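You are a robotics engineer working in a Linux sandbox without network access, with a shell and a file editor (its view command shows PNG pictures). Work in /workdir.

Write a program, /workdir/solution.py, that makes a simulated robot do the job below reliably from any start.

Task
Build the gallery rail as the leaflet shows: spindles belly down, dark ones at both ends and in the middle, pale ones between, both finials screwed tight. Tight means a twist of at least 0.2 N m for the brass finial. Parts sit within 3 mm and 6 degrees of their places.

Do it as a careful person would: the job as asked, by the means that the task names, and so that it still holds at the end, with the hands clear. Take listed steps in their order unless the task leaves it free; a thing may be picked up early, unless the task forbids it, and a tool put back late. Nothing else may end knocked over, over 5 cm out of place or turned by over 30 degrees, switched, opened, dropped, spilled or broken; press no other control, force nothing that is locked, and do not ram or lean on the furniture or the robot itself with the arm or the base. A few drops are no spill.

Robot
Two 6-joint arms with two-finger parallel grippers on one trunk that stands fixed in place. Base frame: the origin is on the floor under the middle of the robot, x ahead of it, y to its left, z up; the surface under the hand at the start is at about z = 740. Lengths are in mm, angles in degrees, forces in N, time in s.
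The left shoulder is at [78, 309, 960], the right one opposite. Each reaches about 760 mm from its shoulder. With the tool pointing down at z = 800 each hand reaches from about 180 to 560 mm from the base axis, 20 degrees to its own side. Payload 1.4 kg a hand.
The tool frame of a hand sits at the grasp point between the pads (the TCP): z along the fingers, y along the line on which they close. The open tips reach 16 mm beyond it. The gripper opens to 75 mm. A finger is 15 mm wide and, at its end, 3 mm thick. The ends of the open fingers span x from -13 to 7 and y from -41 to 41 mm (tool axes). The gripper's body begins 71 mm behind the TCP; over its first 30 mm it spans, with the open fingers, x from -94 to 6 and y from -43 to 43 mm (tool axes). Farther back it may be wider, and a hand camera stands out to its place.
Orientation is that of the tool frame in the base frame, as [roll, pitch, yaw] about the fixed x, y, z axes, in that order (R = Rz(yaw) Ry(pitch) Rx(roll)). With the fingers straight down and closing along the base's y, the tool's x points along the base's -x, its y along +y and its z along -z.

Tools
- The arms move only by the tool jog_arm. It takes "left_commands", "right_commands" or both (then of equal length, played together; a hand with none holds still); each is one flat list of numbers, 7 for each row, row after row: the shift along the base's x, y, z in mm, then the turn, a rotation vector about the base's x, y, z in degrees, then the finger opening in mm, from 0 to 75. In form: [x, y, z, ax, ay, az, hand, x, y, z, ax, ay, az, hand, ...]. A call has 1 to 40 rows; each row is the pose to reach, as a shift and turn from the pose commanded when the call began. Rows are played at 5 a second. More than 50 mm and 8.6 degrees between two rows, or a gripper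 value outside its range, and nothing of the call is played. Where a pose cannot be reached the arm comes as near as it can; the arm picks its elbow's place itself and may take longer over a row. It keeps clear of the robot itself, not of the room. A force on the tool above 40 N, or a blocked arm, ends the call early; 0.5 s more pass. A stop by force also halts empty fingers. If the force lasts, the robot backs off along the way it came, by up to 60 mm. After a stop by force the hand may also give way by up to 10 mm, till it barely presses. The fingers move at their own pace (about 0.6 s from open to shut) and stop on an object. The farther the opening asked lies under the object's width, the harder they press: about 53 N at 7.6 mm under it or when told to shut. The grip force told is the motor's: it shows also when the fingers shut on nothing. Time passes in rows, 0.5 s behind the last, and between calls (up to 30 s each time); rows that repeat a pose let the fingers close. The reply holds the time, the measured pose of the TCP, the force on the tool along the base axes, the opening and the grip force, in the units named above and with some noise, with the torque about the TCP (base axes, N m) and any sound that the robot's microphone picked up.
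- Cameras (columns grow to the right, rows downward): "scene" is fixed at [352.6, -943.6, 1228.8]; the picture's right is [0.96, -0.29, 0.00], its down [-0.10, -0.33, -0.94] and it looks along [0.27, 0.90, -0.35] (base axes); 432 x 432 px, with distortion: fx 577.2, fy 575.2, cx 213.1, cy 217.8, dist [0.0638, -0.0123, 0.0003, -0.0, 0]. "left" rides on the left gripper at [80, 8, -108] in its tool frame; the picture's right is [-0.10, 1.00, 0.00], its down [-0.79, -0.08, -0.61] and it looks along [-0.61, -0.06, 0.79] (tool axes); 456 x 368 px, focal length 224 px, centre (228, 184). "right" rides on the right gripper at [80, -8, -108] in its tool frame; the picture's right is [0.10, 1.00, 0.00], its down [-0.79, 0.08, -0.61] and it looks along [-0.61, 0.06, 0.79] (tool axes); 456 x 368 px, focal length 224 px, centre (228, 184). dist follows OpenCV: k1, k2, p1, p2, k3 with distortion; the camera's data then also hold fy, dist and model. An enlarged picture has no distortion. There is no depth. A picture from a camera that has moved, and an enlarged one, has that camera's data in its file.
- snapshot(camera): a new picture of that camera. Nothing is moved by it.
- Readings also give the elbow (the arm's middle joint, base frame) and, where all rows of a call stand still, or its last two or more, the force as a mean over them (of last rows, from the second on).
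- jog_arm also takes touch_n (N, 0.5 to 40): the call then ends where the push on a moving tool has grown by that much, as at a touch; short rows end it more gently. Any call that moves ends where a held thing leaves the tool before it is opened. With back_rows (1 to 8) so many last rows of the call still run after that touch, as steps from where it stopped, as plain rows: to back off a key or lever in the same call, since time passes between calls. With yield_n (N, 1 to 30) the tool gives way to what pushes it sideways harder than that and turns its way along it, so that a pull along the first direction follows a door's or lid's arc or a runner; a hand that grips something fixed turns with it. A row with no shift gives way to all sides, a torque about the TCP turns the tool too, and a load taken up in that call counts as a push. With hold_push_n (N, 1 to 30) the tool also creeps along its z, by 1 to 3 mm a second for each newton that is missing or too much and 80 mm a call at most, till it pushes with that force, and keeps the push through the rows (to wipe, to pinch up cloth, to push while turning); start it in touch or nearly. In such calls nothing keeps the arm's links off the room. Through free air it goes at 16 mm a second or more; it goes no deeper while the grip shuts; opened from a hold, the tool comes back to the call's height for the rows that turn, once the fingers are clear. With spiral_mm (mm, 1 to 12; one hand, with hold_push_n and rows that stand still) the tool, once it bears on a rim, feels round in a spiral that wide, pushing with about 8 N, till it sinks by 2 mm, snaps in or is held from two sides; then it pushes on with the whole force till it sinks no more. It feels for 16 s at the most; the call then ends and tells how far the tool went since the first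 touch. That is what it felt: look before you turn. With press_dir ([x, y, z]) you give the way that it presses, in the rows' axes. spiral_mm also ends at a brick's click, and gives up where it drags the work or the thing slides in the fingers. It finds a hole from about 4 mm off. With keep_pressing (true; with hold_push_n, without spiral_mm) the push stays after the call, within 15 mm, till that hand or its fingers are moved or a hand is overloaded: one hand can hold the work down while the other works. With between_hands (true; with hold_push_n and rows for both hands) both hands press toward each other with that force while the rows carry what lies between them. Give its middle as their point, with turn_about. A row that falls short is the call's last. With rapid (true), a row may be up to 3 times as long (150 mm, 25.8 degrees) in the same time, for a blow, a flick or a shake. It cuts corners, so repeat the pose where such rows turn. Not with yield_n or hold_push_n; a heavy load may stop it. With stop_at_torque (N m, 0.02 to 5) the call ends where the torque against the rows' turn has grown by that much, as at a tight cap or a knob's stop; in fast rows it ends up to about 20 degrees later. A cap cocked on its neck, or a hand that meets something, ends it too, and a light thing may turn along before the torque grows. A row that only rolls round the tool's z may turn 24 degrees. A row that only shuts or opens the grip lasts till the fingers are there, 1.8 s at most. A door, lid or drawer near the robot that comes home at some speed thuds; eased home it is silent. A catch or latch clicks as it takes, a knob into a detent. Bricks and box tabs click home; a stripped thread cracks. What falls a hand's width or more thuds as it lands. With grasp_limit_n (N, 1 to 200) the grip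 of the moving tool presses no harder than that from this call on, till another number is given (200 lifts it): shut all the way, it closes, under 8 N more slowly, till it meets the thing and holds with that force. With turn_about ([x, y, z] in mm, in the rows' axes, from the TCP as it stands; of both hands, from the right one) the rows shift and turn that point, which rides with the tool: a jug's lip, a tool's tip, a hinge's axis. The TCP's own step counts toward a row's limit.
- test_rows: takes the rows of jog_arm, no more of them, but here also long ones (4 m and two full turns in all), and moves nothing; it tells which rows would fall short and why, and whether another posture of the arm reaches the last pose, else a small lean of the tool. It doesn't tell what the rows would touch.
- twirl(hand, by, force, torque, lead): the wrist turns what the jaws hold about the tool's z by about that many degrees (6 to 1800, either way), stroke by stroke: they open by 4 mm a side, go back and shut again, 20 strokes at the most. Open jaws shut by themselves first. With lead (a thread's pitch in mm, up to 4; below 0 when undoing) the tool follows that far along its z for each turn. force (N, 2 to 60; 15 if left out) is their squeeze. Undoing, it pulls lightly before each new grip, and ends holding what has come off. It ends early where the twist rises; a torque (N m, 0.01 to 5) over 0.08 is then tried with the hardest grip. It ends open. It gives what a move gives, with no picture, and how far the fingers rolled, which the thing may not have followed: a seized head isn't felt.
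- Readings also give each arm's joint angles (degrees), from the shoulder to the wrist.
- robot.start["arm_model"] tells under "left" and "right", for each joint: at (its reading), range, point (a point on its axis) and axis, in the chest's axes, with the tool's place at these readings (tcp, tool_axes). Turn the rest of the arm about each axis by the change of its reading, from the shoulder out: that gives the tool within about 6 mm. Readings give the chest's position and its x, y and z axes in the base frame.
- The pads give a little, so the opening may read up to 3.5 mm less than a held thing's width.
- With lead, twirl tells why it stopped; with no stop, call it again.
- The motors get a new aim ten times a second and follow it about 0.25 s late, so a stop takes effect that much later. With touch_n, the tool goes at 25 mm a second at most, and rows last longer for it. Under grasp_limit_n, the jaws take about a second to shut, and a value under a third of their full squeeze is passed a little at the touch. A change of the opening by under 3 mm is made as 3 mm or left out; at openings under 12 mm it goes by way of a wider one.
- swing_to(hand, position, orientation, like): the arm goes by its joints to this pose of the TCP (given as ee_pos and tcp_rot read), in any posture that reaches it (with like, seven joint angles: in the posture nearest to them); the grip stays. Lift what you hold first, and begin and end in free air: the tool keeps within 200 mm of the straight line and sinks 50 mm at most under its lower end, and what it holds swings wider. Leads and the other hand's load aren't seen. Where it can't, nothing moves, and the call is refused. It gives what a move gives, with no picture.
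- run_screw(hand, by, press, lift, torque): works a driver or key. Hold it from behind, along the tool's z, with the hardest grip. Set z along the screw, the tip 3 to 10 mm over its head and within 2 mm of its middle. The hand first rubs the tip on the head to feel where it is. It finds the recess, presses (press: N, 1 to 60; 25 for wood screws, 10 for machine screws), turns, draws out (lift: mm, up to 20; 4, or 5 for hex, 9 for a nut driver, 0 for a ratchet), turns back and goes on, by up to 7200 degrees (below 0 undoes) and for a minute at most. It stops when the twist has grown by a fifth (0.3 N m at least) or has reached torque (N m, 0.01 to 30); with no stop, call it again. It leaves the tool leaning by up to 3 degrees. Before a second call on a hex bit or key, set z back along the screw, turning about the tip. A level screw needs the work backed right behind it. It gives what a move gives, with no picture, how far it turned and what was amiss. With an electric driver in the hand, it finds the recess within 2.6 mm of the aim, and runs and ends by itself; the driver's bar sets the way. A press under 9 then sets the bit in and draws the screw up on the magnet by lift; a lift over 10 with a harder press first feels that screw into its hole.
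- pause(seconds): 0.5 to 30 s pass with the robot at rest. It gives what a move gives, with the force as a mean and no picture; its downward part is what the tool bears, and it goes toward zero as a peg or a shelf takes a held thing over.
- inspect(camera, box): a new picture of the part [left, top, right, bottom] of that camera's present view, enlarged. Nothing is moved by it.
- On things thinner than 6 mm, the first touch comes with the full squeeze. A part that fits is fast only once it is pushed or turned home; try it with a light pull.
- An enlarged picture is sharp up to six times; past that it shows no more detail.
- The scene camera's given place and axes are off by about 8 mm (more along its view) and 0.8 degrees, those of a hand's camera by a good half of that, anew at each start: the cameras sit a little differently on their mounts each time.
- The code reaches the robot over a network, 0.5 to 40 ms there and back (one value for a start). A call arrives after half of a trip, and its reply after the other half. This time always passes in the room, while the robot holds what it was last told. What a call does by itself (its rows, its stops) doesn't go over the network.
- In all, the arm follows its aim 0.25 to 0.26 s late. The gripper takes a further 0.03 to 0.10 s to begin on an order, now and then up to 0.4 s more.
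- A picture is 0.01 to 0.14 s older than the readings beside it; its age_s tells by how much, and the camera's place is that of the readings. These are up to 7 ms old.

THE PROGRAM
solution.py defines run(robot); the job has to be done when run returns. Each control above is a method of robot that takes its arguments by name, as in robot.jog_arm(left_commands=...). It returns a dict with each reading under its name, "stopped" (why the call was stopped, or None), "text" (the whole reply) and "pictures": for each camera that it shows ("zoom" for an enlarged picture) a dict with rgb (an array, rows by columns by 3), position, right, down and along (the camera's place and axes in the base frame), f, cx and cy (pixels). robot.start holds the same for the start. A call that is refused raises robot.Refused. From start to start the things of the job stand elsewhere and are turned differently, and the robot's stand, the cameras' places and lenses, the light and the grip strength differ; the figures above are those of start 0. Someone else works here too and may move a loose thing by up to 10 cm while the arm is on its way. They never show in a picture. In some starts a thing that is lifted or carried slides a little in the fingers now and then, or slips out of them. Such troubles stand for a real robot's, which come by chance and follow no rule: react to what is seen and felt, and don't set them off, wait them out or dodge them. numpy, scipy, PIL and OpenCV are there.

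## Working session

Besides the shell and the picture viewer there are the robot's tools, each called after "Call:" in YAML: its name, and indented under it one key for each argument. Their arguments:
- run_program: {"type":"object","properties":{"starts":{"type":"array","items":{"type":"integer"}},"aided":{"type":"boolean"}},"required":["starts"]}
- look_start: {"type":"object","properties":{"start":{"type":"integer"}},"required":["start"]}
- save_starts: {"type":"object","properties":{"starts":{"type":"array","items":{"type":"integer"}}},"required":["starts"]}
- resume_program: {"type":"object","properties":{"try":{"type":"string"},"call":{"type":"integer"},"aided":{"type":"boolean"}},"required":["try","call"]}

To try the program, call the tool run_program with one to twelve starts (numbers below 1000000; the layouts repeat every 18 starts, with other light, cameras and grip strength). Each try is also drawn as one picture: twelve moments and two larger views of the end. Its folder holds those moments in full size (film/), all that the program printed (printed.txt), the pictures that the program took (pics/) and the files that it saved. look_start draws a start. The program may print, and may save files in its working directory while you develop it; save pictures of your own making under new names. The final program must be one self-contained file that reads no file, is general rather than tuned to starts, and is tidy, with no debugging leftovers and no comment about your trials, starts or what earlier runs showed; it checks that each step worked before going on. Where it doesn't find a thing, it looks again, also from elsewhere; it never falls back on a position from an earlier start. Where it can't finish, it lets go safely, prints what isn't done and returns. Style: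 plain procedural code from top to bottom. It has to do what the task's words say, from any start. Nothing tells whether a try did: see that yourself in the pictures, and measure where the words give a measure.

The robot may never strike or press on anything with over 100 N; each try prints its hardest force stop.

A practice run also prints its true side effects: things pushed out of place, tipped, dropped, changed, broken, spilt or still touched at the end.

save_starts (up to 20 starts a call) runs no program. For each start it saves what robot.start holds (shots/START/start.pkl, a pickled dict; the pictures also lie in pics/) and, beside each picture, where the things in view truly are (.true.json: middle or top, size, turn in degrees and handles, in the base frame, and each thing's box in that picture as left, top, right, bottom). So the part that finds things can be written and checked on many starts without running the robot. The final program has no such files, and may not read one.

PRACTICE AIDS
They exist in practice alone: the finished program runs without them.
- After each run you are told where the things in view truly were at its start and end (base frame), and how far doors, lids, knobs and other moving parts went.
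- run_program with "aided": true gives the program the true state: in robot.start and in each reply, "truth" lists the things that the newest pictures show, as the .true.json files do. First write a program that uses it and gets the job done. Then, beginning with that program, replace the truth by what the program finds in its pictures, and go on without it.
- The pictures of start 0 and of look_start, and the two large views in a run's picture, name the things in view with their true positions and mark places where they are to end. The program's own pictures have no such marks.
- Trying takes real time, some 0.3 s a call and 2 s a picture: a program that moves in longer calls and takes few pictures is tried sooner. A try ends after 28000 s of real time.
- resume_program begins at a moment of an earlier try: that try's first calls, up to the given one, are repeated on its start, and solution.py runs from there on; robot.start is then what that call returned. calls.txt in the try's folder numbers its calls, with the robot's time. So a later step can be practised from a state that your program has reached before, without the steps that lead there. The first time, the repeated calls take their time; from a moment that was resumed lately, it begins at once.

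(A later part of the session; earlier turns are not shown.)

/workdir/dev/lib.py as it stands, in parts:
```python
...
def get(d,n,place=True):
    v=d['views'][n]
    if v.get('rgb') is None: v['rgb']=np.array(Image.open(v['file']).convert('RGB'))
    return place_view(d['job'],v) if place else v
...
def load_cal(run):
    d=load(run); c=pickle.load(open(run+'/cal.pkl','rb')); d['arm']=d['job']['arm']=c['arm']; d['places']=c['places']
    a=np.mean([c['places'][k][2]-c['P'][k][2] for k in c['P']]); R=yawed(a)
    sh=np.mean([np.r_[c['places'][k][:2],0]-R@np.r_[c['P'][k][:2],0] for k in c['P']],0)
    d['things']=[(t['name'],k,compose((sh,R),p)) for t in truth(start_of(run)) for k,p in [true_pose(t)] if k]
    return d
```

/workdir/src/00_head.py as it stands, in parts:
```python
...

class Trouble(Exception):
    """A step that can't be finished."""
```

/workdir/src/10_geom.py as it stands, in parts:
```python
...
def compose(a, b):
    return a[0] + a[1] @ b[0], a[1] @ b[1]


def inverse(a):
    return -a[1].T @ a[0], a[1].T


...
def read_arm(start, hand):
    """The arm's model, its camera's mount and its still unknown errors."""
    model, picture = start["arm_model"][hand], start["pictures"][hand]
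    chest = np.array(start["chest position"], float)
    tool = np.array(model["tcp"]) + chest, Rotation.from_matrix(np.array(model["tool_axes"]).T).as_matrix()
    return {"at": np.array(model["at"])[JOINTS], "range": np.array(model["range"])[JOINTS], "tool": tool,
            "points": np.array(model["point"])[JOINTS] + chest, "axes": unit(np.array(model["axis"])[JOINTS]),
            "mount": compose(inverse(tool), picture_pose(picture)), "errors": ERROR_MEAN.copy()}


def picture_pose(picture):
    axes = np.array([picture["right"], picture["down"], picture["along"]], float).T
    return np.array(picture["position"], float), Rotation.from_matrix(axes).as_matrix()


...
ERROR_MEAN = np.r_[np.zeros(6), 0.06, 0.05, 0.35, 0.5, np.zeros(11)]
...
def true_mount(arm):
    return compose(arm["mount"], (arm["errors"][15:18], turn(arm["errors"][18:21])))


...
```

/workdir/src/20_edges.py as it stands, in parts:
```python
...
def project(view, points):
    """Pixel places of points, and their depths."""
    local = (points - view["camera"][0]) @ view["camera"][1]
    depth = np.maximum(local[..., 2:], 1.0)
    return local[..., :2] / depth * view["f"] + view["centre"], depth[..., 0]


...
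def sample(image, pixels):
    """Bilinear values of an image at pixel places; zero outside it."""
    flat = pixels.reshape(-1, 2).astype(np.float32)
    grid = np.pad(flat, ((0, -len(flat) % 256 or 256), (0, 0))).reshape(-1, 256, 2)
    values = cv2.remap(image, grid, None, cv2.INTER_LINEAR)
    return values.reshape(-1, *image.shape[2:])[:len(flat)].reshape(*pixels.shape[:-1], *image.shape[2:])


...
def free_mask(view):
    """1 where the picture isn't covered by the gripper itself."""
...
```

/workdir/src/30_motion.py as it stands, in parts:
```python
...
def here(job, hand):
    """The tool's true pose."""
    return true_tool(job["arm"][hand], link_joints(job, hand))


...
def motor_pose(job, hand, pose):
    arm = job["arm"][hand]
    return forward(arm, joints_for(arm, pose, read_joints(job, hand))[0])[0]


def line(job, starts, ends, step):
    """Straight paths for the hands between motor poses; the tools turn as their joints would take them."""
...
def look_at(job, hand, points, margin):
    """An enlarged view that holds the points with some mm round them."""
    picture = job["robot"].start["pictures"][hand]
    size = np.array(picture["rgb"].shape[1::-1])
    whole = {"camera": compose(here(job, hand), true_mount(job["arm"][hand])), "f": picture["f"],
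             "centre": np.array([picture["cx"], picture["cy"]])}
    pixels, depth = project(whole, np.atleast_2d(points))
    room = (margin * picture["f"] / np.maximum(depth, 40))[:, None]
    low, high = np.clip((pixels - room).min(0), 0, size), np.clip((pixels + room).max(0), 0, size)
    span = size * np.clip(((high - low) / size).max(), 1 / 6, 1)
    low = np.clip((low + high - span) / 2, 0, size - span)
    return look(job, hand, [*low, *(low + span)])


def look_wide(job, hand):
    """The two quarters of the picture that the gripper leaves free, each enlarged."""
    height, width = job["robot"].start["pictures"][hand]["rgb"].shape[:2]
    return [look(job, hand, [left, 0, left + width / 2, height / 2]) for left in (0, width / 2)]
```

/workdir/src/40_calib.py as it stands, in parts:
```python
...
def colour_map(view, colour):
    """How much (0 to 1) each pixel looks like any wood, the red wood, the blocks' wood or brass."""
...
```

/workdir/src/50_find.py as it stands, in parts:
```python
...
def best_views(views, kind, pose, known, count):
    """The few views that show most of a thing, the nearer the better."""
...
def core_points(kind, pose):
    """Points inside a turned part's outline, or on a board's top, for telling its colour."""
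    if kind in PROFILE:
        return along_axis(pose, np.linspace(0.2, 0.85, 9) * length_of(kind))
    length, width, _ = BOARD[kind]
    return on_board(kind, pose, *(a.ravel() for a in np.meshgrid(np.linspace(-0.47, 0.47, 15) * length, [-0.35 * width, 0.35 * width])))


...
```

```bash
cd /workdir && cat dev/e5.py dev/s1.py dev/p2.py; cat dev/tab.py; python3 dev/tab.py; cat shots/0/pics/*scene*.true.json | head -c 5000
```

```text
def run(robot):
    job=begin(robot)
    park(job,HANDS)
    groups=[];tips=[]
    for hand in HANDS:
        tips += see_fingertips(job, hand)
        for spot in ROUND + CLOSER:
            job["opening"][hand] = 75 if spot in CLOSER[1:3] else 0
            travel(job, {hand: lookout(hand, spot)})
            if job["opening"][hand]:
                set_fingers(job, {hand: 75})
                tips += see_fingertips(job, hand)
            groups.append([v['n'] for v in look_wide(job, hand)])
        job["opening"][hand] = 75
        park(job, [hand])
    dump(groups=groups,tips=[(v['n'],x) for v,x in tips])
exec(open('dev/lib.py').read())
GOOD_FIT=0.2
for run in sorted(glob.glob('runs/011_*'))[int(sys.argv[1]):int(sys.argv[2])]:
    d=load_cal(run); V=[get(d,n) for g in d['groups'] for n in g]
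    job={'things':[{'kind':k,'pose':board_pose(d['places'][k])} for k in RAILS]}; job['bottom']=job['things'][0]
    out=run[-2:]
    def err(kind,pose):
        m=middle_of({'kind':kind,'pose':pose})
        e,p=min(((np.linalg.norm(middle_of({'kind':k,'pose':p})-m),p) for n,k,p in d['things'] if k==kind),key=lambda x:x[0])
        a=np.degrees(np.arccos(np.clip(p[1][:,2]@pose[1][:,2],-1,1))) if kind in PROFILE else wrap(heading(p[1][:,0])-heading(pose[1][:,0]),180)
        return '%.1f/%.0f'%(e,a)
    for kind in ('block','post','finial'):
        t=time.time()
        F=find_things(V,kind,COLOUR[kind],solids(job),4)
        out+=' | %s %.1fs '%(kind,time.time()-t)+' '.join('%.2f(%s)'%(f,err(kind,p)) for p,f in F)
        job['things']+=[{'kind':kind,'pose':p} for p,f in F[:2]]
        if kind=='block':
            for p,f in F[:2]: job['things']+=[{'kind':'spindle','pose':standing(x-12*UP)} for x in on_board('block',p,BLOCK_SLOTS)]
    print(out,flush=True)
exec(open('dev/lib.py').read())
def desc(R): return '(%4.0f,%3.0f)'%(heading(np.cross(R[:,1],UP)),np.degrees(np.arcsin(R[:,2]@np.cross(R[:,1],UP))))
for L in range(int(sys.argv[1]),18,2):
    st=pickle.load(open('shots/%d/start.pkl'%L,'rb'))
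    job={'arm':{h:read_arm(st,h) for h in HANDS},'things':[dict(kind=k,pose=p,name=t['name']) for t in truth(L) for k,p in [true_pose(t)] if k]}
    job['bottom']=[t for t in job['things'] if t['kind']=='bottom'][0]
    out='%2d'%L
    for side,hand in((1,'left'),(-1,'right')):
        post=max((t for t in job['things'] if t['kind']=='post'),key=lambda t:side*t['pose'][0][1])
        t=time.time(); p=best_grip(job,[hand],post,spins(rod_pose(job,side)[0]))
        out+=' | %s post%s %.1fs '%(hand[0],post['pose'][0][:2].astype(int),time.time()-t)+('None' if p is None else '%.1f %s %s'%(p[0],desc(p[2][1]),desc(compose(p[4],inverse(p[3]))[1])))
    print(out,flush=True)
import json,pickle,numpy as np
from PIL import Image
for s in range(18):
    th={}
    for c in ['scene','left','right']:
        for t in json.load(open(f'shots/{s}/pics/000_{c}.true.json'))['things']:
            th[(t['name'],tuple(t['centre']))]=t
    d=pickle.load(open(f'shots/{s}/start.pkl','rb'))
    print('== start',s,'L',d['left_ee_pos'],'R',d['right_ee_pos'],'cam',d['pictures']['scene']['position'],d['pictures']['scene']['along'], d['pictures']['scene']['f'], d['chest position'])
    for k in sorted(th):
        t=th[k]
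        print('   ',t['name'],t['centre'],t['size'],t['yaw'],t['tilt'],t['foot_top_z'],{a:b for a,b in t.items() if a not in('name','centre','size','yaw','tilt','foot_top_z','box')} or '')
for c in ['scene','left','right']:
  for h in range(2):
    ims=[pickle.load(open(f'shots/{s}/start.pkl','rb'))['pictures'][c]['rgb'] for s in range(h*9,h*9+9)]
    Image.fromarray(np.vstack([np.hstack(ims[i*3:i*3+3]) for i in range(3)])).save(f'out/m_{c}{h}.png')
== start 0 L [284.3, 433.9, 1008.3] R [238.2, -491.1, 1030.3] cam [ 352.6 -943.6 1228.8] [ 0.2694  0.8988 -0.3459] 577.2 [-0.2, -0.0, 960.1]
    bottom rail [662.0, -15.0, 798.0] [470.0, 50.0, 115.0] -96.0 0 [740.0, 855.0] 
    brass finial [551.0, 377.0, 753.0] [26.0, 26.0, 35.0] 33.0 92 [739.0, 767.0] 
    brass finial [696.0, -361.0, 757.0] [26.0, 26.0, 35.0] -68.0 0 [740.0, 775.0] 
    dark spindle [477.0, -309.0, 797.0] [18.0, 18.0, 94.0] -89.0 0 [750.0, 844.0] 
    dark spindle [478.0, 302.0, 797.0] [18.0, 18.0, 94.0] -88.0 0 [750.0, 844.0] 
    dark spindle [565.0, -307.0, 797.0] [18.0, 18.0, 94.0] -89.0 0 [750.0, 844.0] 
    dark spindle [566.0, 306.0, 797.0] [18.0, 18.0, 94.0] -88.0 0 [750.0, 844.0] 
    end post [400.0, 56.0, 775.0] [24.0, 24.0, 70.0] 37.0 0 [740.0, 810.0] 
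    end post [445.0, -205.0, 775.0] [24.0, 24.0, 70.0] 162.0 0 [740.0, 810.0] 
    pale spindle [433.0, -310.0, 797.0] [18.0, 18.0, 94.0] -89.0 0 [750.0, 844.0] 
    pale spindle [521.0, -308.0, 797.0] [18.0, 18.0, 94.0] -89.0 0 [750.0, 844.0] 
    pale spindle [522.0, 304.0, 797.0] [18.0, 18.0, 94.0] -88.0 0 [750.0, 844.0] 
    pale spindle [609.0, 307.0, 797.0] [18.0, 18.0, 94.0] -88.0 0 [750.0, 844.0] 
    spindle block [499.0, -308.0, 751.0] [56.0, 180.0, 22.0] -89.0 0 [740.0, 762.0] 
    spindle block [544.0, 305.0, 751.0] [56.0, 180.0, 22.0] -88.0 0 [740.0, 762.0] 
    top rail [555.0, 2.0, 747.0] [470.0, 32.0, 14.0] -94.0 0 [740.0, 754.0] 
== start 1 L [282.2, 435.7, 1008.2] R [324.6, -224.8, 1010.0] cam [ 126.9 -878.2 1091.8] [ 0.3682  0.8999 -0.2338] 453.1 [-0.0, 0.1, 960.1]
    bottom rail [528.0, 9.0, 798.0] [470.0, 50.0, 115.0] -82.0 0 [740.0, 855.0] 
    brass finial [444.0, 372.0, 753.0] [26.0, 26.0, 35.0] 116.0 92 [739.0, 767.0] 
    brass finial [539.0, -417.0, 753.0] [26.0, 26.0, 35.0] 56.0 92 [739.0, 767.0] 
    dark spindle [438.0, -293.0, 797.0] [18.0, 18.0, 94.0] -89.0 0 [750.0, 844.0] 
    dark spindle [526.0, -292.0, 797.0] [18.0, 18.0, 94.0] -89.0 0 [750.0, 844.0] 
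    dark spindle [526.0, 349.0, 797.0] [18.0, 18.0, 94.0] -94.0 0 [750.0, 844.0] 
    dark spindle [614.0, 343.0, 797.0] [18.0, 18.0, 94.0] -94.0 0 [750.0, 844.0] 
    end post [407.0, 294.0, 775.0] [24.0, 24.0, 70.0] 152.0 0 [740.0, 810.0] 
    end post [622.0, -198.0, 775.0] [24.0, 24.0, 70.0] -121.0 0 [740.0, 810.0] 
    pale spindle [394.0, -294.0, 797.0] [18.0, 18.0, 94.0] -89.0 0 [750.0, 844.0] 
    pale spindle [482.0, -292.0, 797.0] [18.0, 18.0, 94.0] -89.0 0 [750.0, 844.0] 
    pale spindle [570.0, 346.0, 797.0] [18.0, 18.0, 94.0] -94.0 0 [750.0, 844.0] 
    pale spindle [658.0, 340.0, 797.0] [18.0, 18.0, 94.0] -94.0 0 [750.0, 844.0] 
    spindle block [460.0, -293.0, 751.0] [56.0, 180.0, 22.0] -89.0 0 [740.0, 762.0] 
    spindle block [592.0, 345.0, 751.0] [56.0, 180.0, 22.0] -94.0 0 [740.0, 762.0] 
    top rail [410.0, 25.0, 747.0] [470.0, 32.0, 14.0] -95.0 0 [740.0, 754.0] 
== start 2 L [303.3, 389.5, 1008.5] R [313.6, -338.7, 1009.8] cam [ -154.5 -1542.2  1228.7] [ 0.4167  0.8812 -0.2235] 577.2 [0.1, -0.1, 960.0]
    bottom rail [541.0, -82.0, 798.0] [470.0, 50.0, 115.0] -89.0 0 [740.0, 855.0] 
    brass finial [355.0, -424.0, 753.0] [26.0, 26.0, 35.0] 70.0 92 [739.0, 767.0] 
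    brass finial [362.0, 245.0, 757.0] [26.0, 26.0, 35.0] -58.0 0 [740.0, 775.0] 
    dark spindle [450.0, 231.0, 797.0] [18.0, 18.0, 94.0] -88.0 0 [750.0, 844.0] 
    dark spindle [470.0, -393.0, 797.0] [18.0, 18.0, 94.0] -98.0 0 [750.0, 844.0] 
    dark spindle [538.0, 235.0, 797.0] [18.0, 18.0, 94.0] -88.0 0 [750.0, 844.0] 
    dark spindle [557.0, -405.0, 797.0] [18.0, 18.0, 94.0] -98.0 0 [750.0, 844.0] 
    end post [621.0, 86.0, 775.0] [24.0, 24.0, 70.0] 100.0 0 [740.0, 810.0] 
    end post [736.0, -357.0, 775.0] [24.0, 24.0, 70.0] 25.0 0 [740.0, 810.0] 
    pale spindle [426.0, -387.0, 797.0] [18.0, 18.0, 94.0] -98.0 0 [750.0, 844.0] 
    pale spindle [494.0, 233.0, 797.0] [18.0, 18.0, 94.0] -88.0 0 [750.0, 844.0] 
    pale spindle [513.0, -399.0, 797.0] [18.0, 18.0, 94.0] -98.0 0 [750.0, 844.0] 
    pale spindle [582.0, 237.0, 797.0] [18.0, 18.0, 94.0] -88.0 0 [750.0, 844.0] 
    spindle block [491.0, -396.0, 751.0] [56.0, 180.0, 22.0] -98.0 0 [740.0, 762.0] 
    spindle block [516.0, 234.0, 751.0] [56.0, 180.0, 22.0] -88.0 0 [740.0, 762.0] 
    top rail [440.0, -79.0, 747.0] [470.0, 32.0, 14.0] -93.0 0 [740.0, 754.0] 
== start 3 L [297.5, 401.1, 1006.7] R [212.1, -514.1, 1009.8] cam [ -307.3 -1565.5  1241.2] [ 0.4709  0.8485 -0.2414] 577.2 [0.1, 0.0, 959.8]
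    bottom rail [563.0, -80.0, 798.0] [470.0, 50.0, 115.0] -92.0 0 [740.0, 855.0] 
    brass finial [405.0, -521.0, 757.0] [26.0, 26.0, 35.0] -111.0 0 [740.0, 775.0] 
    brass finial [580.0, 343.0, 757.0] [26.0, 26.0, 35.0] -111.0 0 [740.0, 775.0] 
    dark spindle [464.0, -406.0, 797.0] [18.0, 18.0, 94.0] -105.0 0 [750.0, 844.0] 
    dark spindle [466.0, 235.0, 797.0] [18.0, 18.0, 94.0] -92.0 0 [750.0, 844.0] 
    dark spindle [549.0, -429.0, 797.0] [18.0, 18.0, 94.0] -105.0 0 [750.0, 844.0] 
    dark spindle [554.0, 232.0, 797.0] [18.0, 18.0, 94.0] -92.0 0 [750.0, 844.0] 
    end post [347.0, 120.0, 775.0] [24.0, 24.0, 70.0] 148.0 0 [740.0, 810.0] 
    end post [628.0, -301.0, 775.0] [24.0, 24.0, 70.0] -129.0 0 [740.0, 810.0] 
    pale spindle [422.0, -395.0, 797.0] [18.0, 18.0, 94.0] -105.0 0 [750.0, 844.0] 
    pale spindle [507.0, -417.0, 797.0] [18.0, 18.0, 94.0] -105.0 0 [750.0, 844.0] 
    pale spindle [510.0, 234.0, 797.0] [18.0, 18.0, 94.0] -92.0 0 [750.0, 844.0] 
    pale spindle [598.0, 231.0, 797.0] [18.0, 18.0, 94.0] -92.0 0 [750.0, 844.0] 
    spindle block [486.0, -412.0, 751.0] [56.0, 180.0, 22.0] -105.0 0 [740.0, 762.0] 
    spindle block [532.0, 233.0, 751.0] [56.0, 180.0, 22.0] -92.0 0 [740.0, 762.0] 
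    top rail [461.0, -74.0, 747.0] [470.0, 32.0, 14.0] -91.0 0 [740.0, 754.0] 
== start 4 L [307.3, 298.1, 1009.7] R [293.6, -329.4, 1010.0] cam [ 207.9 -984.5 1165.7] [ 0.1802  0.9247 -0.3352] 398.0 [-0.0, 0.1, 960.0]
    bottom rail [541.0, -85.0, 798.0] [470.0, 50.0, 115.0] -82.0 0 [740.0, 855.0] 
    brass finial [478.0, 341.0, 757.0] [26.0, 26.0, 35.0] -91.0 0 [740.0, 775.0] 
    brass finial [511.0, -472.0, 757.0] [26.0, 26.0, 35.0] -116.0 0 [740.0, 775.0] 
    dark spindle [509.0, 199.0, 797.0] [18.0, 18.0, 94.0] -86.0 0 [750.0, 844.0] 
    dark spindle [511.0, -401.0, 797.0] [18.0, 18.0, 94.0] -91.0 0 [750.0, 844.0] 
    dark spindle [596.0, 206.0, 797.0] [18.0, 18.0, 94.0] -86.0 0 [750.0, 844.0] 
    dark spindle [599.0, -402.0, 797.0] [18.0, 18.0, 94.0] -91.0 0 [750.0, 844.0] 
    end post [341.0, -504.0, 775.0] [24.0, 24.0, 70.0] -78.0 0 [740.0, 810.0] 
    end post [561.0, 291.0, 775.0] [24.0, 24.0, 70.0] 78.0 0 [740.0, 810.0] 
    pale spindle [467.0, -401.0, 797.0] [18.0, 18.0, 94.0] -91.0 0 [750.0, 844.0] 
    pale spindle [552.0, 203.0, 797.0] [18.0, 18.0, 94.0] -86.0 0 [750.0, 844.0] 
    pale spindle [555.0, -402.0, 797.0] [18.0, 18.0, 94.0] -91.0 0 [750.0, 844.0] 
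    pale spindle [640.0, 209.0, 797.0] [18.0, 18.0, 94.0] -86.0 0 [750.0, 844.0] 
    spindle block [533.0, -401.0, 751.0] [56.0, 180.0, 22.0] -91.0 0 [740.0, 762.0] 
    spindle block [574.0, 204.0, 751.0] [56.0, 180.0, 22.0] -86.0 0 [740.0, 762.0] 
    top rail [412.0, -76.0, 747.0] [470.0, 32.0, 14.0] -82.0 0 [740.0, 754.0] 
== start 5 L [299.7, 147.9, 1010.6] R [253.7, -470.3, 1007.1] cam [ 359.8 -932.6 1176.9] [ 0.2     0.9313 -0.3044] 577.2 [0.1, -0.0, 960.1]
    bottom rail [636.0, 22.0, 798.0] [470.0, 50.0, 115.0] -93.0 0 [740.0, 855.0] 
    brass finial [400.0, -296.0, 757.0] [26.0, 26.0, 35.0] -62.0 0 [740.0, 775.0] 
    brass finial [442.0, 410.0, 753.0] [26.0, 26.0, 35.0] 179.0 92 [739.0, 767.0] 
    dark spindle [448.0, 346.0, 797.0] [18.0, 18.0, 94.0] -98.0 0 [750.0, 844.0] 
    dark spindle [505.0, -270.0, 797.0] [18.0, 18.0, 94.0] -89.0 0 [750.0, 844.0] 
    dark spindle [536.0, 335.0, 797.0] [18.0, 18.0, 94.0] -98.0 0 [750.0, 844.0] 
    dark spindle [593.0, -268.0, 797.0] [18.0, 18.0, 94.0] -89.0 0 [750.0, 844.0] 
    end post [523.0, 159.0, 775.0] [24.0, 24.0, 70.0] 108.0 0 [740.0, 810.0] 
    end post [524.0, -44.0, 775.0] [24.0, 24.0, 70.0] -75.0 0 [740.0, 810.0] 
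    pale spindle [461.0, -272.0, 797.0] [18.0, 18.0, 94.0] -89.0 0 [750.0, 844.0] 
    pale spindle [492.0, 341.0, 797.0] [18.0, 18.0, 94.0] -98.0 0 [750.0, 844.0] 
    pale spindle [549.0, -269.0, 797.0] [18.0, 18.0, 94.0] -89.0 0 [750.0, 844.0] 
    pale spindle [579.0, 329.0, 797.0] [18.0, 18.0, 94.0] -98.0 0 [750.0, 844.0] 
    spindle block [514.0, 338.0, 751.0] [56.0, 180.0, 22.0] -98.0 0 [740.0, 762.0] 
    spindle block [527.0, -270.0, 751.0] [56.0, 180.0, 22.0] -89.0 0 [740.0, 762.0] 
    top rail [445.0, 35.0, 747.0] [470.0, 32.0, 14.0] -83.0 0 [740.0, 754.0] 
== start 6 L [284.6, 429.6, 1008.5] R [236.3, -497.2, 1010.8] cam [ -914.7 -1560.4  1735.9] [ 0.6134  0.684  -0.3949] 577.2 [-0.0, 0.1, 960.1]
    bottom rail [552.0, -20.0, 798.0] [470.0, 50.0, 115.0] -85.0 0 [740.0, 855.0] 
    brass finial [478.0, 390.0, 753.0] [26.0, 26.0, 35.0] 48.0 92 [739.0, 767.0] 
    brass finial [519.0, -445.0, 757.0] [26.0, 26.0, 35.0] -61.0 0 [740.0, 775.0] 
    dark spindle [467.0, 308.0, 797.0] [18.0, 18.0, 94.0] -92.0 0 [750.0, 844.0] 
    dark spindle [491.0, -317.0, 797.0] [18.0, 18.0, 94.0] -88.0 0 [750.0, 844.0] 
    dark spindle [555.0, 306.0, 797.0] [18.0, 18.0, 94.0] -92.0 0 [750.0, 844.0] 
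    dark spindle [579.0, -314.0, 797.0] [18.0, 18.0, 94.0] -88.0 0 [750.0, 844.0] 
    end post [315.0, 289.0, 775.0] [24.0, 24.0, 70.0] 29.0 0 [740.0, 810.0] 
    end post [774.0, -261.0, 775.0] [24.0, 24.0, 70.0] -41.0 0 [740.0, 810.0] 
    pale spindle [447.0, -319.0, 797.0] [18.0, 18.0, 94.0] -88.0 0 [750.0, 844.0] 
    pale spindle [511.0, 307.0, 797.0] [18.0, 18.0, 94.0] -92.0 0 [750.0, 844.0] 
    pale spindle [535.0, -316.0, 797.0] [18.0, 18.0, 94.0] -88.0 0 [750.0, 844.0] 
    pale spindle [599.0, 304.0, 797.0] [18.0, 18.0, 94.0] -92.0 0 [750.0, 844.0] 
    spindle block [513.0, -317.0, 751.0] [56.0, 180.0, 22.0] -88.0 0 [740.0, 762.0] 
    spindle block [533.0, 306.0, 751.0] [56.0, 180.0, 22.0] -92.0 0 [740.0, 762.0] 
    top rail [437.0, 10.0, 747.0] [470.0, 32.0, 14.0] -100.0 0 [740.0, 754.0] 
== start 7 L [290.3, 426.2, 1012.2] R [231.4, -500.7, 1008.8] cam [ -121.2 -1607.   1316.5] [ 0.362   0.8991 -0.2462] 577.2 [0.1, 0.0, 960.0]
    bottom rail [599.0, -46.0, 798.0] [470.0, 50.0, 115.0] -96.0 0 [740.0, 855.0] 
    brass finial [499.0, 374.0, 757.0] [26.0, 26.0, 35.0] -56.0 0 [740.0, 775.0] 
    brass finial [507.0, -430.0, 757.0] [26.0, 26.0, 35.0] -89.0 0 [740.0, 775.0] 
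    dark spindle [522.0, 255.0, 797.0] [18.0, 18.0, 94.0] -85.0 0 [750.0, 844.0] 
    dark spindle [538.0, -347.0, 797.0] [18.0, 18.0, 94.0] -96.0 0 [750.0, 844.0] 
    dark spindle [609.0, 263.0, 797.0] [18.0, 18.0, 94.0] -85.0 0 [750.0, 844.0] 
    dark spindle [625.0, -357.0, 797.0] [18.0, 18.0, 94.0] -96.0 0 [750.0, 844.0] 
    end post [365.0, -156.0, 775.0] [24.0, 24.0, 70.0] 176.0 0 [740.0, 810.0] 
    end post [505.0, 189.0, 775.0] [24.0, 24.0, 70.0] -50.0 0 [740.0, 810.0] 
    pale spindle [494.0, -343.0, 797.0] [18.0, 18.0, 94.0] -96.0 0 [750.0, 844.0] 
    pale spindle [566.0, 259.0, 797.0] [18.0, 18.0, 94.0] -85.0 0 [750.0, 844.0] 
    pale spindle [581.0, -352.0, 797.0] [18.0, 18.0, 94.0] -96.0 0 [750.0, 844.0] 
    pale spindle [653.0, 267.0, 797.0] [18.0, 18.0, 94.0] -85.0 0 [750.0, 844.0] 
< truncated lines 197-226 >
...70.0] -149.0 0 [740.0, 810.0] 
    pale spindle [432.0, 288.0, 797.0] [18.0, 18.0, 94.0] -90.0 0 [750.0, 844.0] 
    pale spindle [469.0, -381.0, 797.0] [18.0, 18.0, 94.0] -91.0 0 [750.0, 844.0] 
    pale spindle [520.0, 287.0, 797.0] [18.0, 18.0, 94.0] -90.0 0 [750.0, 844.0] 
    pale spindle [557.0, -383.0, 797.0] [18.0, 18.0, 94.0] -91.0 0 [750.0, 844.0] 
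    spindle block [454.0, 287.0, 751.0] [56.0, 180.0, 22.0] -90.0 0 [740.0, 762.0] 
    spindle block [535.0, -382.0, 751.0] [56.0, 180.0, 22.0] -91.0 0 [740.0, 762.0] 
    top rail [444.0, -3.0, 747.0] [470.0, 32.0, 14.0] -82.0 0 [740.0, 754.0] 
== start 10 L [299.0, 151.9, 1010.4] R [256.7, -466.6, 1007.5] cam [ -625.6 -1224.3  1591.1] [ 0.6209  0.6714 -0.4046] 577.2 [-0.1, 0.0, 960.2]
    bottom rail [572.0, 119.0, 798.0] [470.0, 50.0, 115.0] -95.0 0 [740.0, 855.0] 
    brass finial [450.0, -323.0, 757.0] [26.0, 26.0, 35.0] -99.0 0 [740.0, 775.0] 
    brass finial [492.0, 485.0, 753.0] [26.0, 26.0, 35.0] 19.0 92 [739.0, 767.0] 
    dark spindle [369.0, 414.0, 797.0] [18.0, 18.0, 94.0] -87.0 0 [750.0, 844.0] 
    dark spindle [398.0, -217.0, 797.0] [18.0, 18.0, 94.0] -82.0 0 [750.0, 844.0] 
    dark spindle [457.0, 419.0, 797.0] [18.0, 18.0, 94.0] -87.0 0 [750.0, 844.0] 
    dark spindle [485.0, -204.0, 797.0] [18.0, 18.0, 94.0] -82.0 0 [750.0, 844.0] 
    end post [602.0, -350.0, 775.0] [24.0, 24.0, 70.0] -3.0 0 [740.0, 810.0] 
    end post [658.0, 475.0, 775.0] [24.0, 24.0, 70.0] -123.0 0 [740.0, 810.0] 
    pale spindle [354.0, -223.0, 797.0] [18.0, 18.0, 94.0] -82.0 0 [750.0, 844.0] 
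    pale spindle [413.0, 417.0, 797.0] [18.0, 18.0, 94.0] -87.0 0 [750.0, 844.0] 
    pale spindle [441.0, -211.0, 797.0] [18.0, 18.0, 94.0] -82.0 0 [750.0, 844.0] 
    pale spindle [501.0, 422.0, 797.0] [18.0, 18.0, 94.0] -87.0 0 [750.0, 844.0] 
    spindle block [420.0, -214.0, 751.0] [56.0, 180.0, 22.0] -82.0 0 [740.0, 762.0] 
    spindle block [435.0, 418.0, 751.0] [56.0, 180.0, 22.0] -87.0 0 [740.0, 762.0] 
    top rail [417.0, 97.0, 747.0] [470.0, 32.0, 14.0] -95.0 0 [740.0, 754.0] 
== start 11 L [278.2, 440.4, 1008.6] R [243.7, -484.7, 1009.4] cam [ 108.1   16.  1845. ] [ 0.3391 -0.0562 -0.9391] 304.4 [-0.1, -0.1, 960.1]
    bottom rail [538.0, 24.0, 798.0] [470.0, 50.0, 115.0] -86.0 0 [740.0, 855.0] 
    brass finial [498.0, 423.0, 753.0] [26.0, 26.0, 35.0] 69.0 92 [739.0, 767.0] 
    brass finial [567.0, -410.0, 753.0] [26.0, 26.0, 35.0] 152.0 92 [739.0, 767.0] 
    dark spindle [464.0, 310.0, 797.0] [18.0, 18.0, 94.0] -90.0 0 [750.0, 844.0] 
    dark spindle [475.0, -293.0, 797.0] [18.0, 18.0, 94.0] -95.0 0 [750.0, 844.0] 
    dark spindle [552.0, 310.0, 797.0] [18.0, 18.0, 94.0] -90.0 0 [750.0, 844.0] 
    dark spindle [562.0, -301.0, 797.0] [18.0, 18.0, 94.0] -95.0 0 [750.0, 844.0] 
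    end post [286.0, 433.0, 775.0] [24.0, 24.0, 70.0] -43.0 0 [740.0, 810.0] 
    end post [640.0, -233.0, 775.0] [24.0, 24.0, 70.0] 41.0 0 [740.0, 810.0] 
    pale spindle [431.0, -288.0, 797.0] [18.0, 18.0, 94.0] -95.0 0 [750.0, 844.0] 
    pale spindle [508.0, 310.0, 797.0] [18.0, 18.0, 94.0] -90.0 0 [750.0, 844.0] 
    pale spindle [519.0, -297.0, 797.0] [18.0, 18.0, 94.0] -95.0 0 [750.0, 844.0] 
    pale spindle [596.0, 310.0, 797.0] [18.0, 18.0, 94.0] -90.0 0 [750.0, 844.0] 
    spindle block [497.0, -295.0, 751.0] [56.0, 180.0, 22.0] -95.0 0 [740.0, 762.0] 
    spindle block [530.0, 310.0, 751.0] [56.0, 180.0, 22.0] -90.0 0 [740.0, 762.0] 
    top rail [402.0, 0.0, 747.0] [470.0, 32.0, 14.0] -97.0 0 [740.0, 754.0] 
== start 12 L [270.1, 448.0, 1007.7] R [251.7, -479.1, 1008.7] cam [  18.8 -134.4 2237.2] [ 0.2643  0.1241 -0.9564] 533.2 [-0.1, 0.2, 960.0]
    bottom rail [550.0, 41.0, 798.0] [470.0, 50.0, 115.0] -103.0 0 [740.0, 855.0] 
    brass finial [485.0, 486.0, 757.0] [26.0, 26.0, 35.0] -98.0 0 [740.0, 775.0] 
    brass finial [597.0, -371.0, 757.0] [26.0, 26.0, 35.0] -121.0 0 [740.0, 775.0] 
    dark spindle [435.0, -253.0, 797.0] [18.0, 18.0, 94.0] -84.0 0 [750.0, 844.0] 
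    dark spindle [445.0, 361.0, 797.0] [18.0, 18.0, 94.0] -83.0 0 [750.0, 844.0] 
    dark spindle [522.0, -243.0, 797.0] [18.0, 18.0, 94.0] -84.0 0 [750.0, 844.0] 
    dark spindle [532.0, 373.0, 797.0] [18.0, 18.0, 94.0] -83.0 0 [750.0, 844.0] 
    end post [585.0, -269.0, 775.0] [24.0, 24.0, 70.0] -6.0 0 [740.0, 810.0] 
    end post [684.0, 492.0, 775.0] [24.0, 24.0, 70.0] 108.0 0 [740.0, 810.0] 
    pale spindle [391.0, -258.0, 797.0] [18.0, 18.0, 94.0] -84.0 0 [750.0, 844.0] 
    pale spindle [479.0, -248.0, 797.0] [18.0, 18.0, 94.0] -84.0 0 [750.0, 844.0] 
    pale spindle [489.0, 367.0, 797.0] [18.0, 18.0, 94.0] -83.0 0 [750.0, 844.0] 
    pale spindle [576.0, 378.0, 797.0] [18.0, 18.0, 94.0] -83.0 0 [750.0, 844.0] 
    spindle block [457.0, -250.0, 751.0] [56.0, 180.0, 22.0] -84.0 0 [740.0, 762.0] 
    spindle block [511.0, 370.0, 751.0] [56.0, 180.0, 22.0] -83.0 0 [740.0, 762.0] 
    top rail [414.0, 46.0, 747.0] [470.0, 32.0, 14.0] -96.0 0 [740.0, 754.0] 
== start 13 L [282.2, 436.4, 1008.1] R [237.7, -488.8, 1010.4] cam [ -445.2 -1481.5  1212.6] [ 0.5121  0.8411 -0.1743] 577.2 [-0.1, 0.1, 960.0]
    bottom rail [556.0, -9.0, 798.0] [470.0, 50.0, 115.0] -83.0 0 [740.0, 855.0] 
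    brass finial [351.0, 298.0, 753.0] [26.0, 26.0, 35.0] -47.0 92 [739.0, 767.0] 
    brass finial [487.0, -404.0, 757.0] [26.0, 26.0, 35.0] -66.0 0 [740.0, 775.0] 
    dark spindle [429.0, 330.0, 797.0] [18.0, 18.0, 94.0] -102.0 0 [750.0, 844.0] 
    dark spindle [515.0, 311.0, 797.0] [18.0, 18.0, 94.0] -102.0 0 [750.0, 844.0] 
    dark spindle [572.0, -292.0, 797.0] [18.0, 18.0, 94.0] -93.0 0 [750.0, 844.0] 
    dark spindle [660.0, -298.0, 797.0] [18.0, 18.0, 94.0] -93.0 0 [750.0, 844.0] 
    end post [301.0, -78.0, 775.0] [24.0, 24.0, 70.0] -9.0 0 [740.0, 810.0] 
    end post [547.0, 436.0, 775.0] [24.0, 24.0, 70.0] -161.0 0 [740.0, 810.0] 
    pale spindle [472.0, 321.0, 797.0] [18.0, 18.0, 94.0] -102.0 0 [750.0, 844.0] 
    pale spindle [528.0, -290.0, 797.0] [18.0, 18.0, 94.0] -93.0 0 [750.0, 844.0] 
    pale spindle [558.0, 302.0, 797.0] [18.0, 18.0, 94.0] -102.0 0 [750.0, 844.0] 
    pale spindle [616.0, -295.0, 797.0] [18.0, 18.0, 94.0] -93.0 0 [750.0, 844.0] 
    spindle block [494.0, 316.0, 751.0] [56.0, 180.0, 22.0] -102.0 0 [740.0, 762.0] 
    top rail [430.0, -68.0, 747.0] [470.0, 32.0, 14.0] -92.0 0 [740.0, 754.0] 
== start 14 L [307.6, 298.4, 1010.2] R [319.1, -324.0, 1009.8] cam [   73.8 -1005.9  1149.7] [ 0.3399  0.8984 -0.2781] 358.5 [0.1, -0.2, 959.9]
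    bottom rail [567.0, -82.0, 798.0] [470.0, 50.0, 115.0] -88.0 0 [740.0, 855.0] 
    brass finial [400.0, 311.0, 753.0] [26.0, 26.0, 35.0] 95.0 92 [739.0, 767.0] 
    brass finial [581.0, -525.0, 757.0] [26.0, 26.0, 35.0] -52.0 0 [740.0, 775.0] 
    dark spindle [440.0, 205.0, 797.0] [18.0, 18.0, 94.0] -92.0 0 [750.0, 844.0] 
    dark spindle [528.0, 202.0, 797.0] [18.0, 18.0, 94.0] -92.0 0 [750.0, 844.0] 
    dark spindle [546.0, -390.0, 797.0] [18.0, 18.0, 94.0] -87.0 0 [750.0, 844.0] 
    dark spindle [634.0, -386.0, 797.0] [18.0, 18.0, 94.0] -87.0 0 [750.0, 844.0] 
    end post [267.0, -395.0, 775.0] [24.0, 24.0, 70.0] -167.0 0 [740.0, 810.0] 
    end post [500.0, 103.0, 775.0] [24.0, 24.0, 70.0] 178.0 0 [740.0, 810.0] 
    pale spindle [484.0, 203.0, 797.0] [18.0, 18.0, 94.0] -92.0 0 [750.0, 844.0] 
    pale spindle [502.0, -392.0, 797.0] [18.0, 18.0, 94.0] -87.0 0 [750.0, 844.0] 
    pale spindle [572.0, 201.0, 797.0] [18.0, 18.0, 94.0] -92.0 0 [750.0, 844.0] 
    pale spindle [590.0, -388.0, 797.0] [18.0, 18.0, 94.0] -87.0 0 [750.0, 844.0] 
    spindle block [506.0, 203.0, 751.0] [56.0, 180.0, 22.0] -92.0 0 [740.0, 762.0] 
    spindle block [568.0, -389.0, 751.0] [56.0, 180.0, 22.0] -87.0 0 [740.0, 762.0] 
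    top rail [429.0, -81.0, 747.0] [470.0, 32.0, 14.0] -85.0 0 [740.0, 754.0] 
== start 15 L [263.8, 73.8, 1010.2] R [228.4, -503.1, 1009.4] cam [ -315.5 -1493.1  1440.4] [ 0.4984  0.8004 -0.3331] 577.2 [-0.0, 0.1, 960.1]
    bottom rail [569.0, -10.0, 798.0] [470.0, 50.0, 115.0] -94.0 0 [740.0, 855.0] 
    brass finial [518.0, -405.0, 757.0] [26.0, 26.0, 35.0] -85.0 0 [740.0, 775.0] 
    brass finial [520.0, 391.0, 757.0] [26.0, 26.0, 35.0] -59.0 0 [740.0, 775.0] 
    dark spindle [379.0, 285.0, 797.0] [18.0, 18.0, 94.0] -76.0 0 [750.0, 844.0] 
    dark spindle [457.0, -316.0, 797.0] [18.0, 18.0, 94.0] -97.0 0 [750.0, 844.0] 
    dark spindle [464.0, 306.0, 797.0] [18.0, 18.0, 94.0] -76.0 0 [750.0, 844.0] 
    dark spindle [544.0, -327.0, 797.0] [18.0, 18.0, 94.0] -97.0 0 [750.0, 844.0] 
    end post [661.0, 477.0, 775.0] [24.0, 24.0, 70.0] 175.0 0 [740.0, 810.0] 
    end post [737.0, -379.0, 775.0] [24.0, 24.0, 70.0] -160.0 0 [740.0, 810.0] 
    pale spindle [413.0, -311.0, 797.0] [18.0, 18.0, 94.0] -97.0 0 [750.0, 844.0] 
    pale spindle [422.0, 295.0, 797.0] [18.0, 18.0, 94.0] -76.0 0 [750.0, 844.0] 
    pale spindle [501.0, -322.0, 797.0] [18.0, 18.0, 94.0] -97.0 0 [750.0, 844.0] 
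    pale spindle [507.0, 317.0, 797.0] [18.0, 18.0, 94.0] -76.0 0 [750.0, 844.0] 
    spindle block [443.0, 301.0, 751.0] [56.0, 180.0, 22.0] -76.0 0 [740.0, 762.0] 
    spindle block [479.0, -319.0, 751.0] [56.0, 180.0, 22.0] -97.0 0 [740.0, 762.0] 
    top rail [475.0, -13.0, 747.0] [470.0, 32.0, 14.0] -85.0 0 [740.0, 754.0] 
== start 16 L [295.8, 407.1, 1010.7] R [215.6, -511.8, 1010.8] cam [ 107.1 -340.9 2179.1] [ 0.2364  0.1916 -0.9526] 478.7 [-0.2, 0.0, 960.2]
    bottom rail [570.0, -35.0, 798.0] [470.0, 50.0, 115.0] 96.0 0 [740.0, 855.0] 
    brass finial [395.0, -464.0, 753.0] [26.0, 26.0, 35.0] -75.0 92 [739.0, 767.0] 
    brass finial [458.0, 371.0, 757.0] [26.0, 26.0, 35.0] -69.0 0 [740.0, 775.0] 
    dark spindle [443.0, 258.0, 797.0] [18.0, 18.0, 94.0] -82.0 0 [750.0, 844.0] 
    dark spindle [445.0, -375.0, 797.0] [18.0, 18.0, 94.0] -80.0 0 [750.0, 844.0] 
    dark spindle [530.0, 270.0, 797.0] [18.0, 18.0, 94.0] -82.0 0 [750.0, 844.0] 
    dark spindle [531.0, -359.0, 797.0] [18.0, 18.0, 94.0] -80.0 0 [750.0, 844.0] 
    end post [668.0, 71.0, 775.0] [24.0, 24.0, 70.0] 106.0 0 [740.0, 810.0] 
    end post [710.0, -394.0, 775.0] [24.0, 24.0, 70.0] 21.0 0 [740.0, 810.0] 
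    pale spindle [401.0, -383.0, 797.0] [18.0, 18.0, 94.0] -80.0 0 [750.0, 844.0] 
    pale spindle [487.0, 264.0, 797.0] [18.0, 18.0, 94.0] -82.0 0 [750.0, 844.0] 
    pale spindle [488.0, -367.0, 797.0] [18.0, 18.0, 94.0] -80.0 0 [750.0, 844.0] 
    pale spindle [574.0, 276.0, 797.0] [18.0, 18.0, 94.0] -82.0 0 [750.0, 844.0] 
    spindle block [466.0, -371.0, 751.0] [56.0, 180.0, 22.0] -80.0 0 [740.0, 762.0] 
    spindle block [508.0, 267.0, 751.0] [56.0, 180.0, 22.0] -82.0 0 [740.0, 762.0] 
    top rail [402.0, -31.0, 747.0] [470.0, 32.0, 14.0] -92.0 0 [740.0, 754.0] 
== start 17 L [293.0, 415.5, 1007.8] R [218.3, -504.2, 1011.8] cam [-560.4 -883.1 1374.1] [ 0.7133  0.6123 -0.3411] 577.2 [-0.2, 0.1, 960.1]
    bottom rail [552.0, -31.0, 798.0] [470.0, 50.0, 115.0] -95.0 0 [740.0, 855.0] 
    brass finial [446.0, -428.0, 753.0] [26.0, 26.0, 35.0] -64.0 92 [739.0, 767.0] 
    brass finial [584.0, 383.0, 753.0] [26.0, 26.0, 35.0] -80.0 92 [739.0, 767.0] 
    dark spindle [401.0, 290.0, 797.0] [18.0, 18.0, 94.0] -94.0 0 [750.0, 844.0] 
    dark spindle [489.0, 284.0, 797.0] [18.0, 18.0, 94.0] -94.0 0 [750.0, 844.0] 
    dark spindle [494.0, -348.0, 797.0] [18.0, 18.0, 94.0] -87.0 0 [750.0, 844.0] 
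    dark spindle [582.0, -344.0, 797.0] [18.0, 18.0, 94.0] -87.0 0 [750.0, 844.0] 
    end post [259.0, -303.0, 775.0] [24.0, 24.0, 70.0] 174.0 0 [740.0, 810.0] 
    end post [645.0, 76.0, 775.0] [24.0, 24.0, 70.0] -135.0 0 [740.0, 810.0] 
    pale spindle [445.0, 287.0, 797.0] [18.0, 18.0, 94.0] -94.0 0 [750.0, 844.0] 
    pale spindle [450.0, -350.0, 797.0] [18.0, 18.0, 94.0] -87.0 0 [750.0, 844.0] 
    pale spindle [533.0, 281.0, 797.0] [18.0, 18.0, 94.0] -94.0 0 [750.0, 844.0] 
    pale spindle [538.0, -346.0, 797.0] [18.0, 18.0, 94.0] -87.0 0 [750.0, 844.0] 
    spindle block [467.0, 286.0, 751.0] [56.0, 180.0, 22.0] -94.0 0 [740.0, 762.0] 
    spindle block [516.0, -347.0, 751.0] [56.0, 180.0, 22.0] -87.0 0 [740.0, 762.0] 
    top rail [419.0, -43.0, 747.0] [470.0, 32.0, 14.0] -88.0 0 [740.0, 754.0] 
{"time_s": 0.0, "things": [{"name": "bottom rail", "centre": [662.0, -15.0, 798.0], "size": [470.0, 50.0, 115.0], "yaw": -96.0, "tilt": 0, "foot_top_z": [740.0, 855.0], "box": [201, 196, 281, 360]}, {"name": "top rail", "centre": [555.0, 2.0, 747.0], "size": [470.0, 32.0, 14.0], "yaw": -94.0, "tilt": 0, "foot_top_z": [740.0, 754.0], "box": [153, 239, 209, 365]}, {"name": "end post", "centre": [400.0, 56.0, 775.0], "size": [24.0, 24.0, 70.0], "yaw": 37.0, "tilt": 0, "foot_top_z": [740.0, 810.0], "box": [78, 254, 95, 293]}, {"name": "end post", "centre": [445.0, -205.0, 775.0], "size": [24.0, 24.0, 70.0], "yaw": 162.0, "tilt": 0, "foot_top_z": [740.0, 810.0], "box": [123, 318, 141, 368]}, {"name": "dark spindle", "centre": [478.0, 302.0, 797.0], "size": [18.0, 18.0, 94.0], "yaw": -88.0, "tilt": 0, "foot_top_z": [750.0, 844.0], "box": [108, 196, 117, 231]}, {"name": "pale spindle", "centre": [522.0, 304.0, 797.0], "size": [18.0, 18.0, 94.0], "yaw": -88.0, "tilt": 0, "foot_top_z":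 [750.0, 844.0], "box": [128, 194, 136, 229]}, {"name": "pale spindle", "centre": [521.0, -308.0, 797.0], "size": [18.0, 18.0, 94.0], "yaw": -89.0, "tilt": 0, "foot_top_z": [750.0, 844.0], "box": [194, 329, 207, 387]}, {"name": "dark spindle", "centre": [477.0, -309.0, 797.0], "size": [18.0, 18.0, 94.0], "yaw": -89.0, "tilt": 0, "foot_top_z": [750.0, 844.0], "box": [161, 334, 175, 393]}, {"name": "dark spindle", "centre": [566.0, 306.0, 797.0], "size": [18.0, 18.0, 94.0], "yaw": -88.0, "tilt": 0, "foot_top_z": [750.0, 844.0], "box": [146, 192, 154, 227]}, {"name": "pale spindle", "centre": [433.0, -310.0, 797.0], "size": [18.0, 18.0, 94.0], "yaw": -89.0, "tilt": 0, "foot_top_z": [750.0, 844.0], "box": [127, 340, 142, 399]}, {"name": "pale spindle", "centre": [609.0, 307.0, 797.0], "size": [18.0, 18.0, 94.0], "yaw": -88.0, "tilt": 0, "foot_top_z": [750.0, 844.0], "box": [165, 191, 173, 225]}, {"name": "dark spindle", "centre": [565.0, -307.0, 797.0], "size": [18.0, 18.0, 94.0], "yaw": -89.0, "tilt": 0, "foot_top_z": [750.0, 844.0], "box": [225, 323, 238, 380]}, {"name": "brass finial", "centre": [551.0, 377.0, 753.0], "size": [26.0, 26.0, 35.0], "yaw": 33.0, "tilt": 92, "foot_top_z": [739.0, 767.0], "box": [134, 214, 146, 223]}, {"name": "brass finial", "centre": [696.0, -361.0, 757.0], "size": [26.0, 26.0, 35.0], "yaw": -68.0, "tilt": 0, "foot_top_z": [740.0, 775.0], "box": [327, 374, 348, 402]}, {"name": "spindle block", "centre": [544.0, 305.0, 751.0], "size": [56.0, 180.0, 22.0], "yaw": -88.0, "tilt": 0, "foot_top_z": [740.0, 762.0], "box": [100, 219, 183, 245]}, {"name": "spindle block", "centre": [499.0, -308.0, 751.0], "size": [56.0, 180.0, 22.0], "yaw": -89.0, "tilt": 0, "foot_top_z": [740.0, 762.0], "box": [113, 363, 255, 427]}]}
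```

View /workdir/start0/pics/000_scene.png

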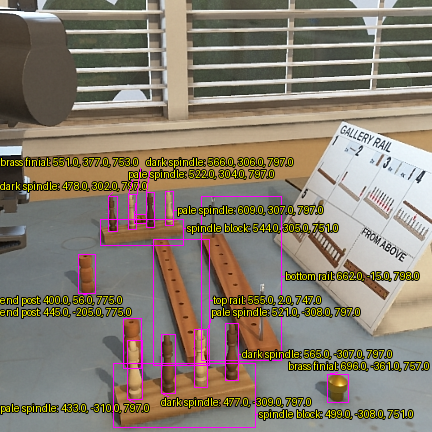

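```bash
cd /workdir && python3 - <<'EOF'
import re
s=open('src/00_head.py').read()
s=s.replace('''class Trouble(Exception):
    """A step that can't be finished."""
''','''class Trouble(Exception):
    """A step that went wrong."""
''')
open('src/00_head.py','w').write(s)

s=open('src/10_geom.py').read()
s=s.replace('''            "mount": compose(inverse(tool), picture_pose(picture)), "errors": ERROR_MEAN.copy()}''',
'''            "mount": compose(inverse(tool), picture_pose(picture)), "errors": ERROR_MEAN.copy(), "f": picture["f"],
            "centre": np.array([picture["cx"], picture["cy"]]), "size": np.array(np.shape(picture["rgb"])[1::-1])}''')
open('src/10_geom.py','w').write(s)

s=open('src/30_motion.py').read()
s=s.replace('''    picture = job["robot"].start["pictures"][hand]
    size = np.array(picture["rgb"].shape[1::-1])
    whole = {"camera": compose(here(job, hand), true_mount(job["arm"][hand])), "f": picture["f"],
             "centre": np.array([picture["cx"], picture["cy"]])}
    pixels, depth = project(whole, np.atleast_2d(points))
    room = (margin * picture["f"] / np.maximum(depth, 40))[:, None]
''','''    arm = job["arm"][hand]
    size = arm["size"]
    pixels, depth = project(dict(arm, camera=compose(here(job, hand), true_mount(arm))), np.atleast_2d(points))
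    room = (margin * arm["f"] / np.maximum(depth, 40))[:, None]
''')
s=s.replace('''    height, width = job["robot"].start["pictures"][hand]["rgb"].shape[:2]
''','''    width, height = job["arm"][hand]["size"]
''')
open('src/30_motion.py','w').write(s)
EOF
ls runs/011_start24 runs/011_start24/pics | head -30; head -5 runs/011_start24/calls.txt; cat runs/011_start24/printed.txt | head; cat runs/011_start24/out.txt | head -20
```

```text
runs/011_start24:
cal.pkl
calls.txt
film
film.png
out.txt
pics
printed.txt
solution.py
views.pkl

runs/011_start24/pics:
000_left.json
000_left.png
000_right.json
000_right.png
000_scene.json
000_scene.png
002_zoom.json
002_zoom.png
003_zoom.json
003_zoom.png
005_zoom.json
005_zoom.png
006_zoom.json
006_zoom.png
009_zoom.json
009_zoom.png
010_zoom.json
010_zoom.png
1 1.1 s jog_arm
2 1.2 s inspect
3 1.2 s inspect
4 4.0 s jog_arm
5 4.0 s inspect
```

```bash
cd /workdir && cat > dev/s4.py <<'EOF'
exec(open('dev/lib.py').read())
for run in sorted(glob.glob('runs/011_*')):
    d=load_cal(run); V=[get(d,n) for g in d['groups'] for n in g]
    known=[(k,p) for n,k,p in d['things']]
    out=[]
    for n,k,p in d['things']:
        if k!='spindle': continue
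        oth=[(a,b) for a,b in known if b is not p]
        vals=[]
        for v in best_views(V,k,p,oth,4):
            px=project(v,core_points(k,p))[0]
            rgb=sample(v['rgb'].astype(np.float32),px)
            grey=np.median(v['rgb'][free_mask(v)>0][:,1])
            vals.append((np.median(rgb[:,1])/grey,sample(colour_map(v,'red'),px).mean(),sample(colour_map(v,'tan'),px).mean()))
        out.append((n[0],np.median(vals,axis=0)))
    print(run[-2:],' '.join('%s:%.2f/%.1f/%.1f'%(a,*b) for a,b in sorted(out,key=lambda x:x[1][0])))
EOF
python3 dev/s4.py
```

```text
18 d:0.28/1.0/0.0 d:0.28/1.0/0.0 d:0.30/1.0/0.0 d:0.35/1.0/0.0 p:0.66/0.1/1.0 p:0.75/0.0/1.0 p:0.76/0.0/1.0 p:0.81/0.0/1.0
19 d:0.29/1.0/0.0 d:0.32/1.0/0.0 d:0.34/1.0/0.0 d:0.35/1.0/0.0 p:0.67/0.0/1.0 p:0.67/0.0/1.0 p:0.72/0.0/1.0 p:0.76/0.0/1.0
20 d:0.30/1.0/0.0 d:0.31/1.0/0.0 d:0.31/1.0/0.0 d:0.40/1.0/0.0 p:0.75/0.0/1.0 p:0.76/0.0/1.0 p:0.80/0.0/1.0 p:0.86/0.0/1.0
21 d:0.25/0.9/0.0 d:0.27/1.0/0.0 d:0.30/1.0/0.0 d:0.31/1.0/0.0 p:0.71/0.0/0.9 p:0.76/0.0/1.0 p:0.77/0.0/1.0 p:0.87/0.0/1.0
24 d:0.28/1.0/0.0 d:0.29/1.0/0.0 d:0.31/1.0/0.0 d:0.34/1.0/0.0 p:0.74/0.0/1.0 p:0.75/0.0/1.0 p:0.80/0.0/1.0 p:0.83/0.0/1.0
26 d:0.30/1.0/0.0 d:0.31/1.0/0.0 d:0.33/1.0/0.0 d:0.33/1.0/0.0 p:0.80/0.0/1.0 p:0.82/0.0/1.0 p:0.82/0.0/1.0 p:0.87/0.0/1.0
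27 d:0.31/1.0/0.0 d:0.32/1.0/0.0 d:0.33/1.0/0.0 d:0.38/1.0/0.0 p:0.78/0.0/1.0 p:0.80/0.0/1.0 p:0.86/0.0/1.0 p:0.91/0.0/1.0
28 d:0.26/1.0/0.0 d:0.27/1.0/0.0 d:0.35/1.0/0.0 d:0.36/1.0/0.0 p:0.65/0.1/1.0 p:0.66/0.0/1.0 p:0.80/0.0/1.0 p:0.91/0.0/1.0
29 d:0.27/1.0/0.0 d:0.27/1.0/0.0 d:0.31/1.0/0.0 d:0.32/1.0/0.0 p:0.77/0.0/1.0 p:0.79/0.0/1.0 p:0.83/0.0/1.0 p:0.89/0.0/1.0
30 d:0.28/1.0/0.0 d:0.29/1.0/0.0 d:0.29/1.0/0.0 d:0.34/1.0/0.0 p:0.64/0.0/1.0 p:0.67/0.0/1.0 p:0.82/0.0/1.0 p:0.84/0.0/1.0
```

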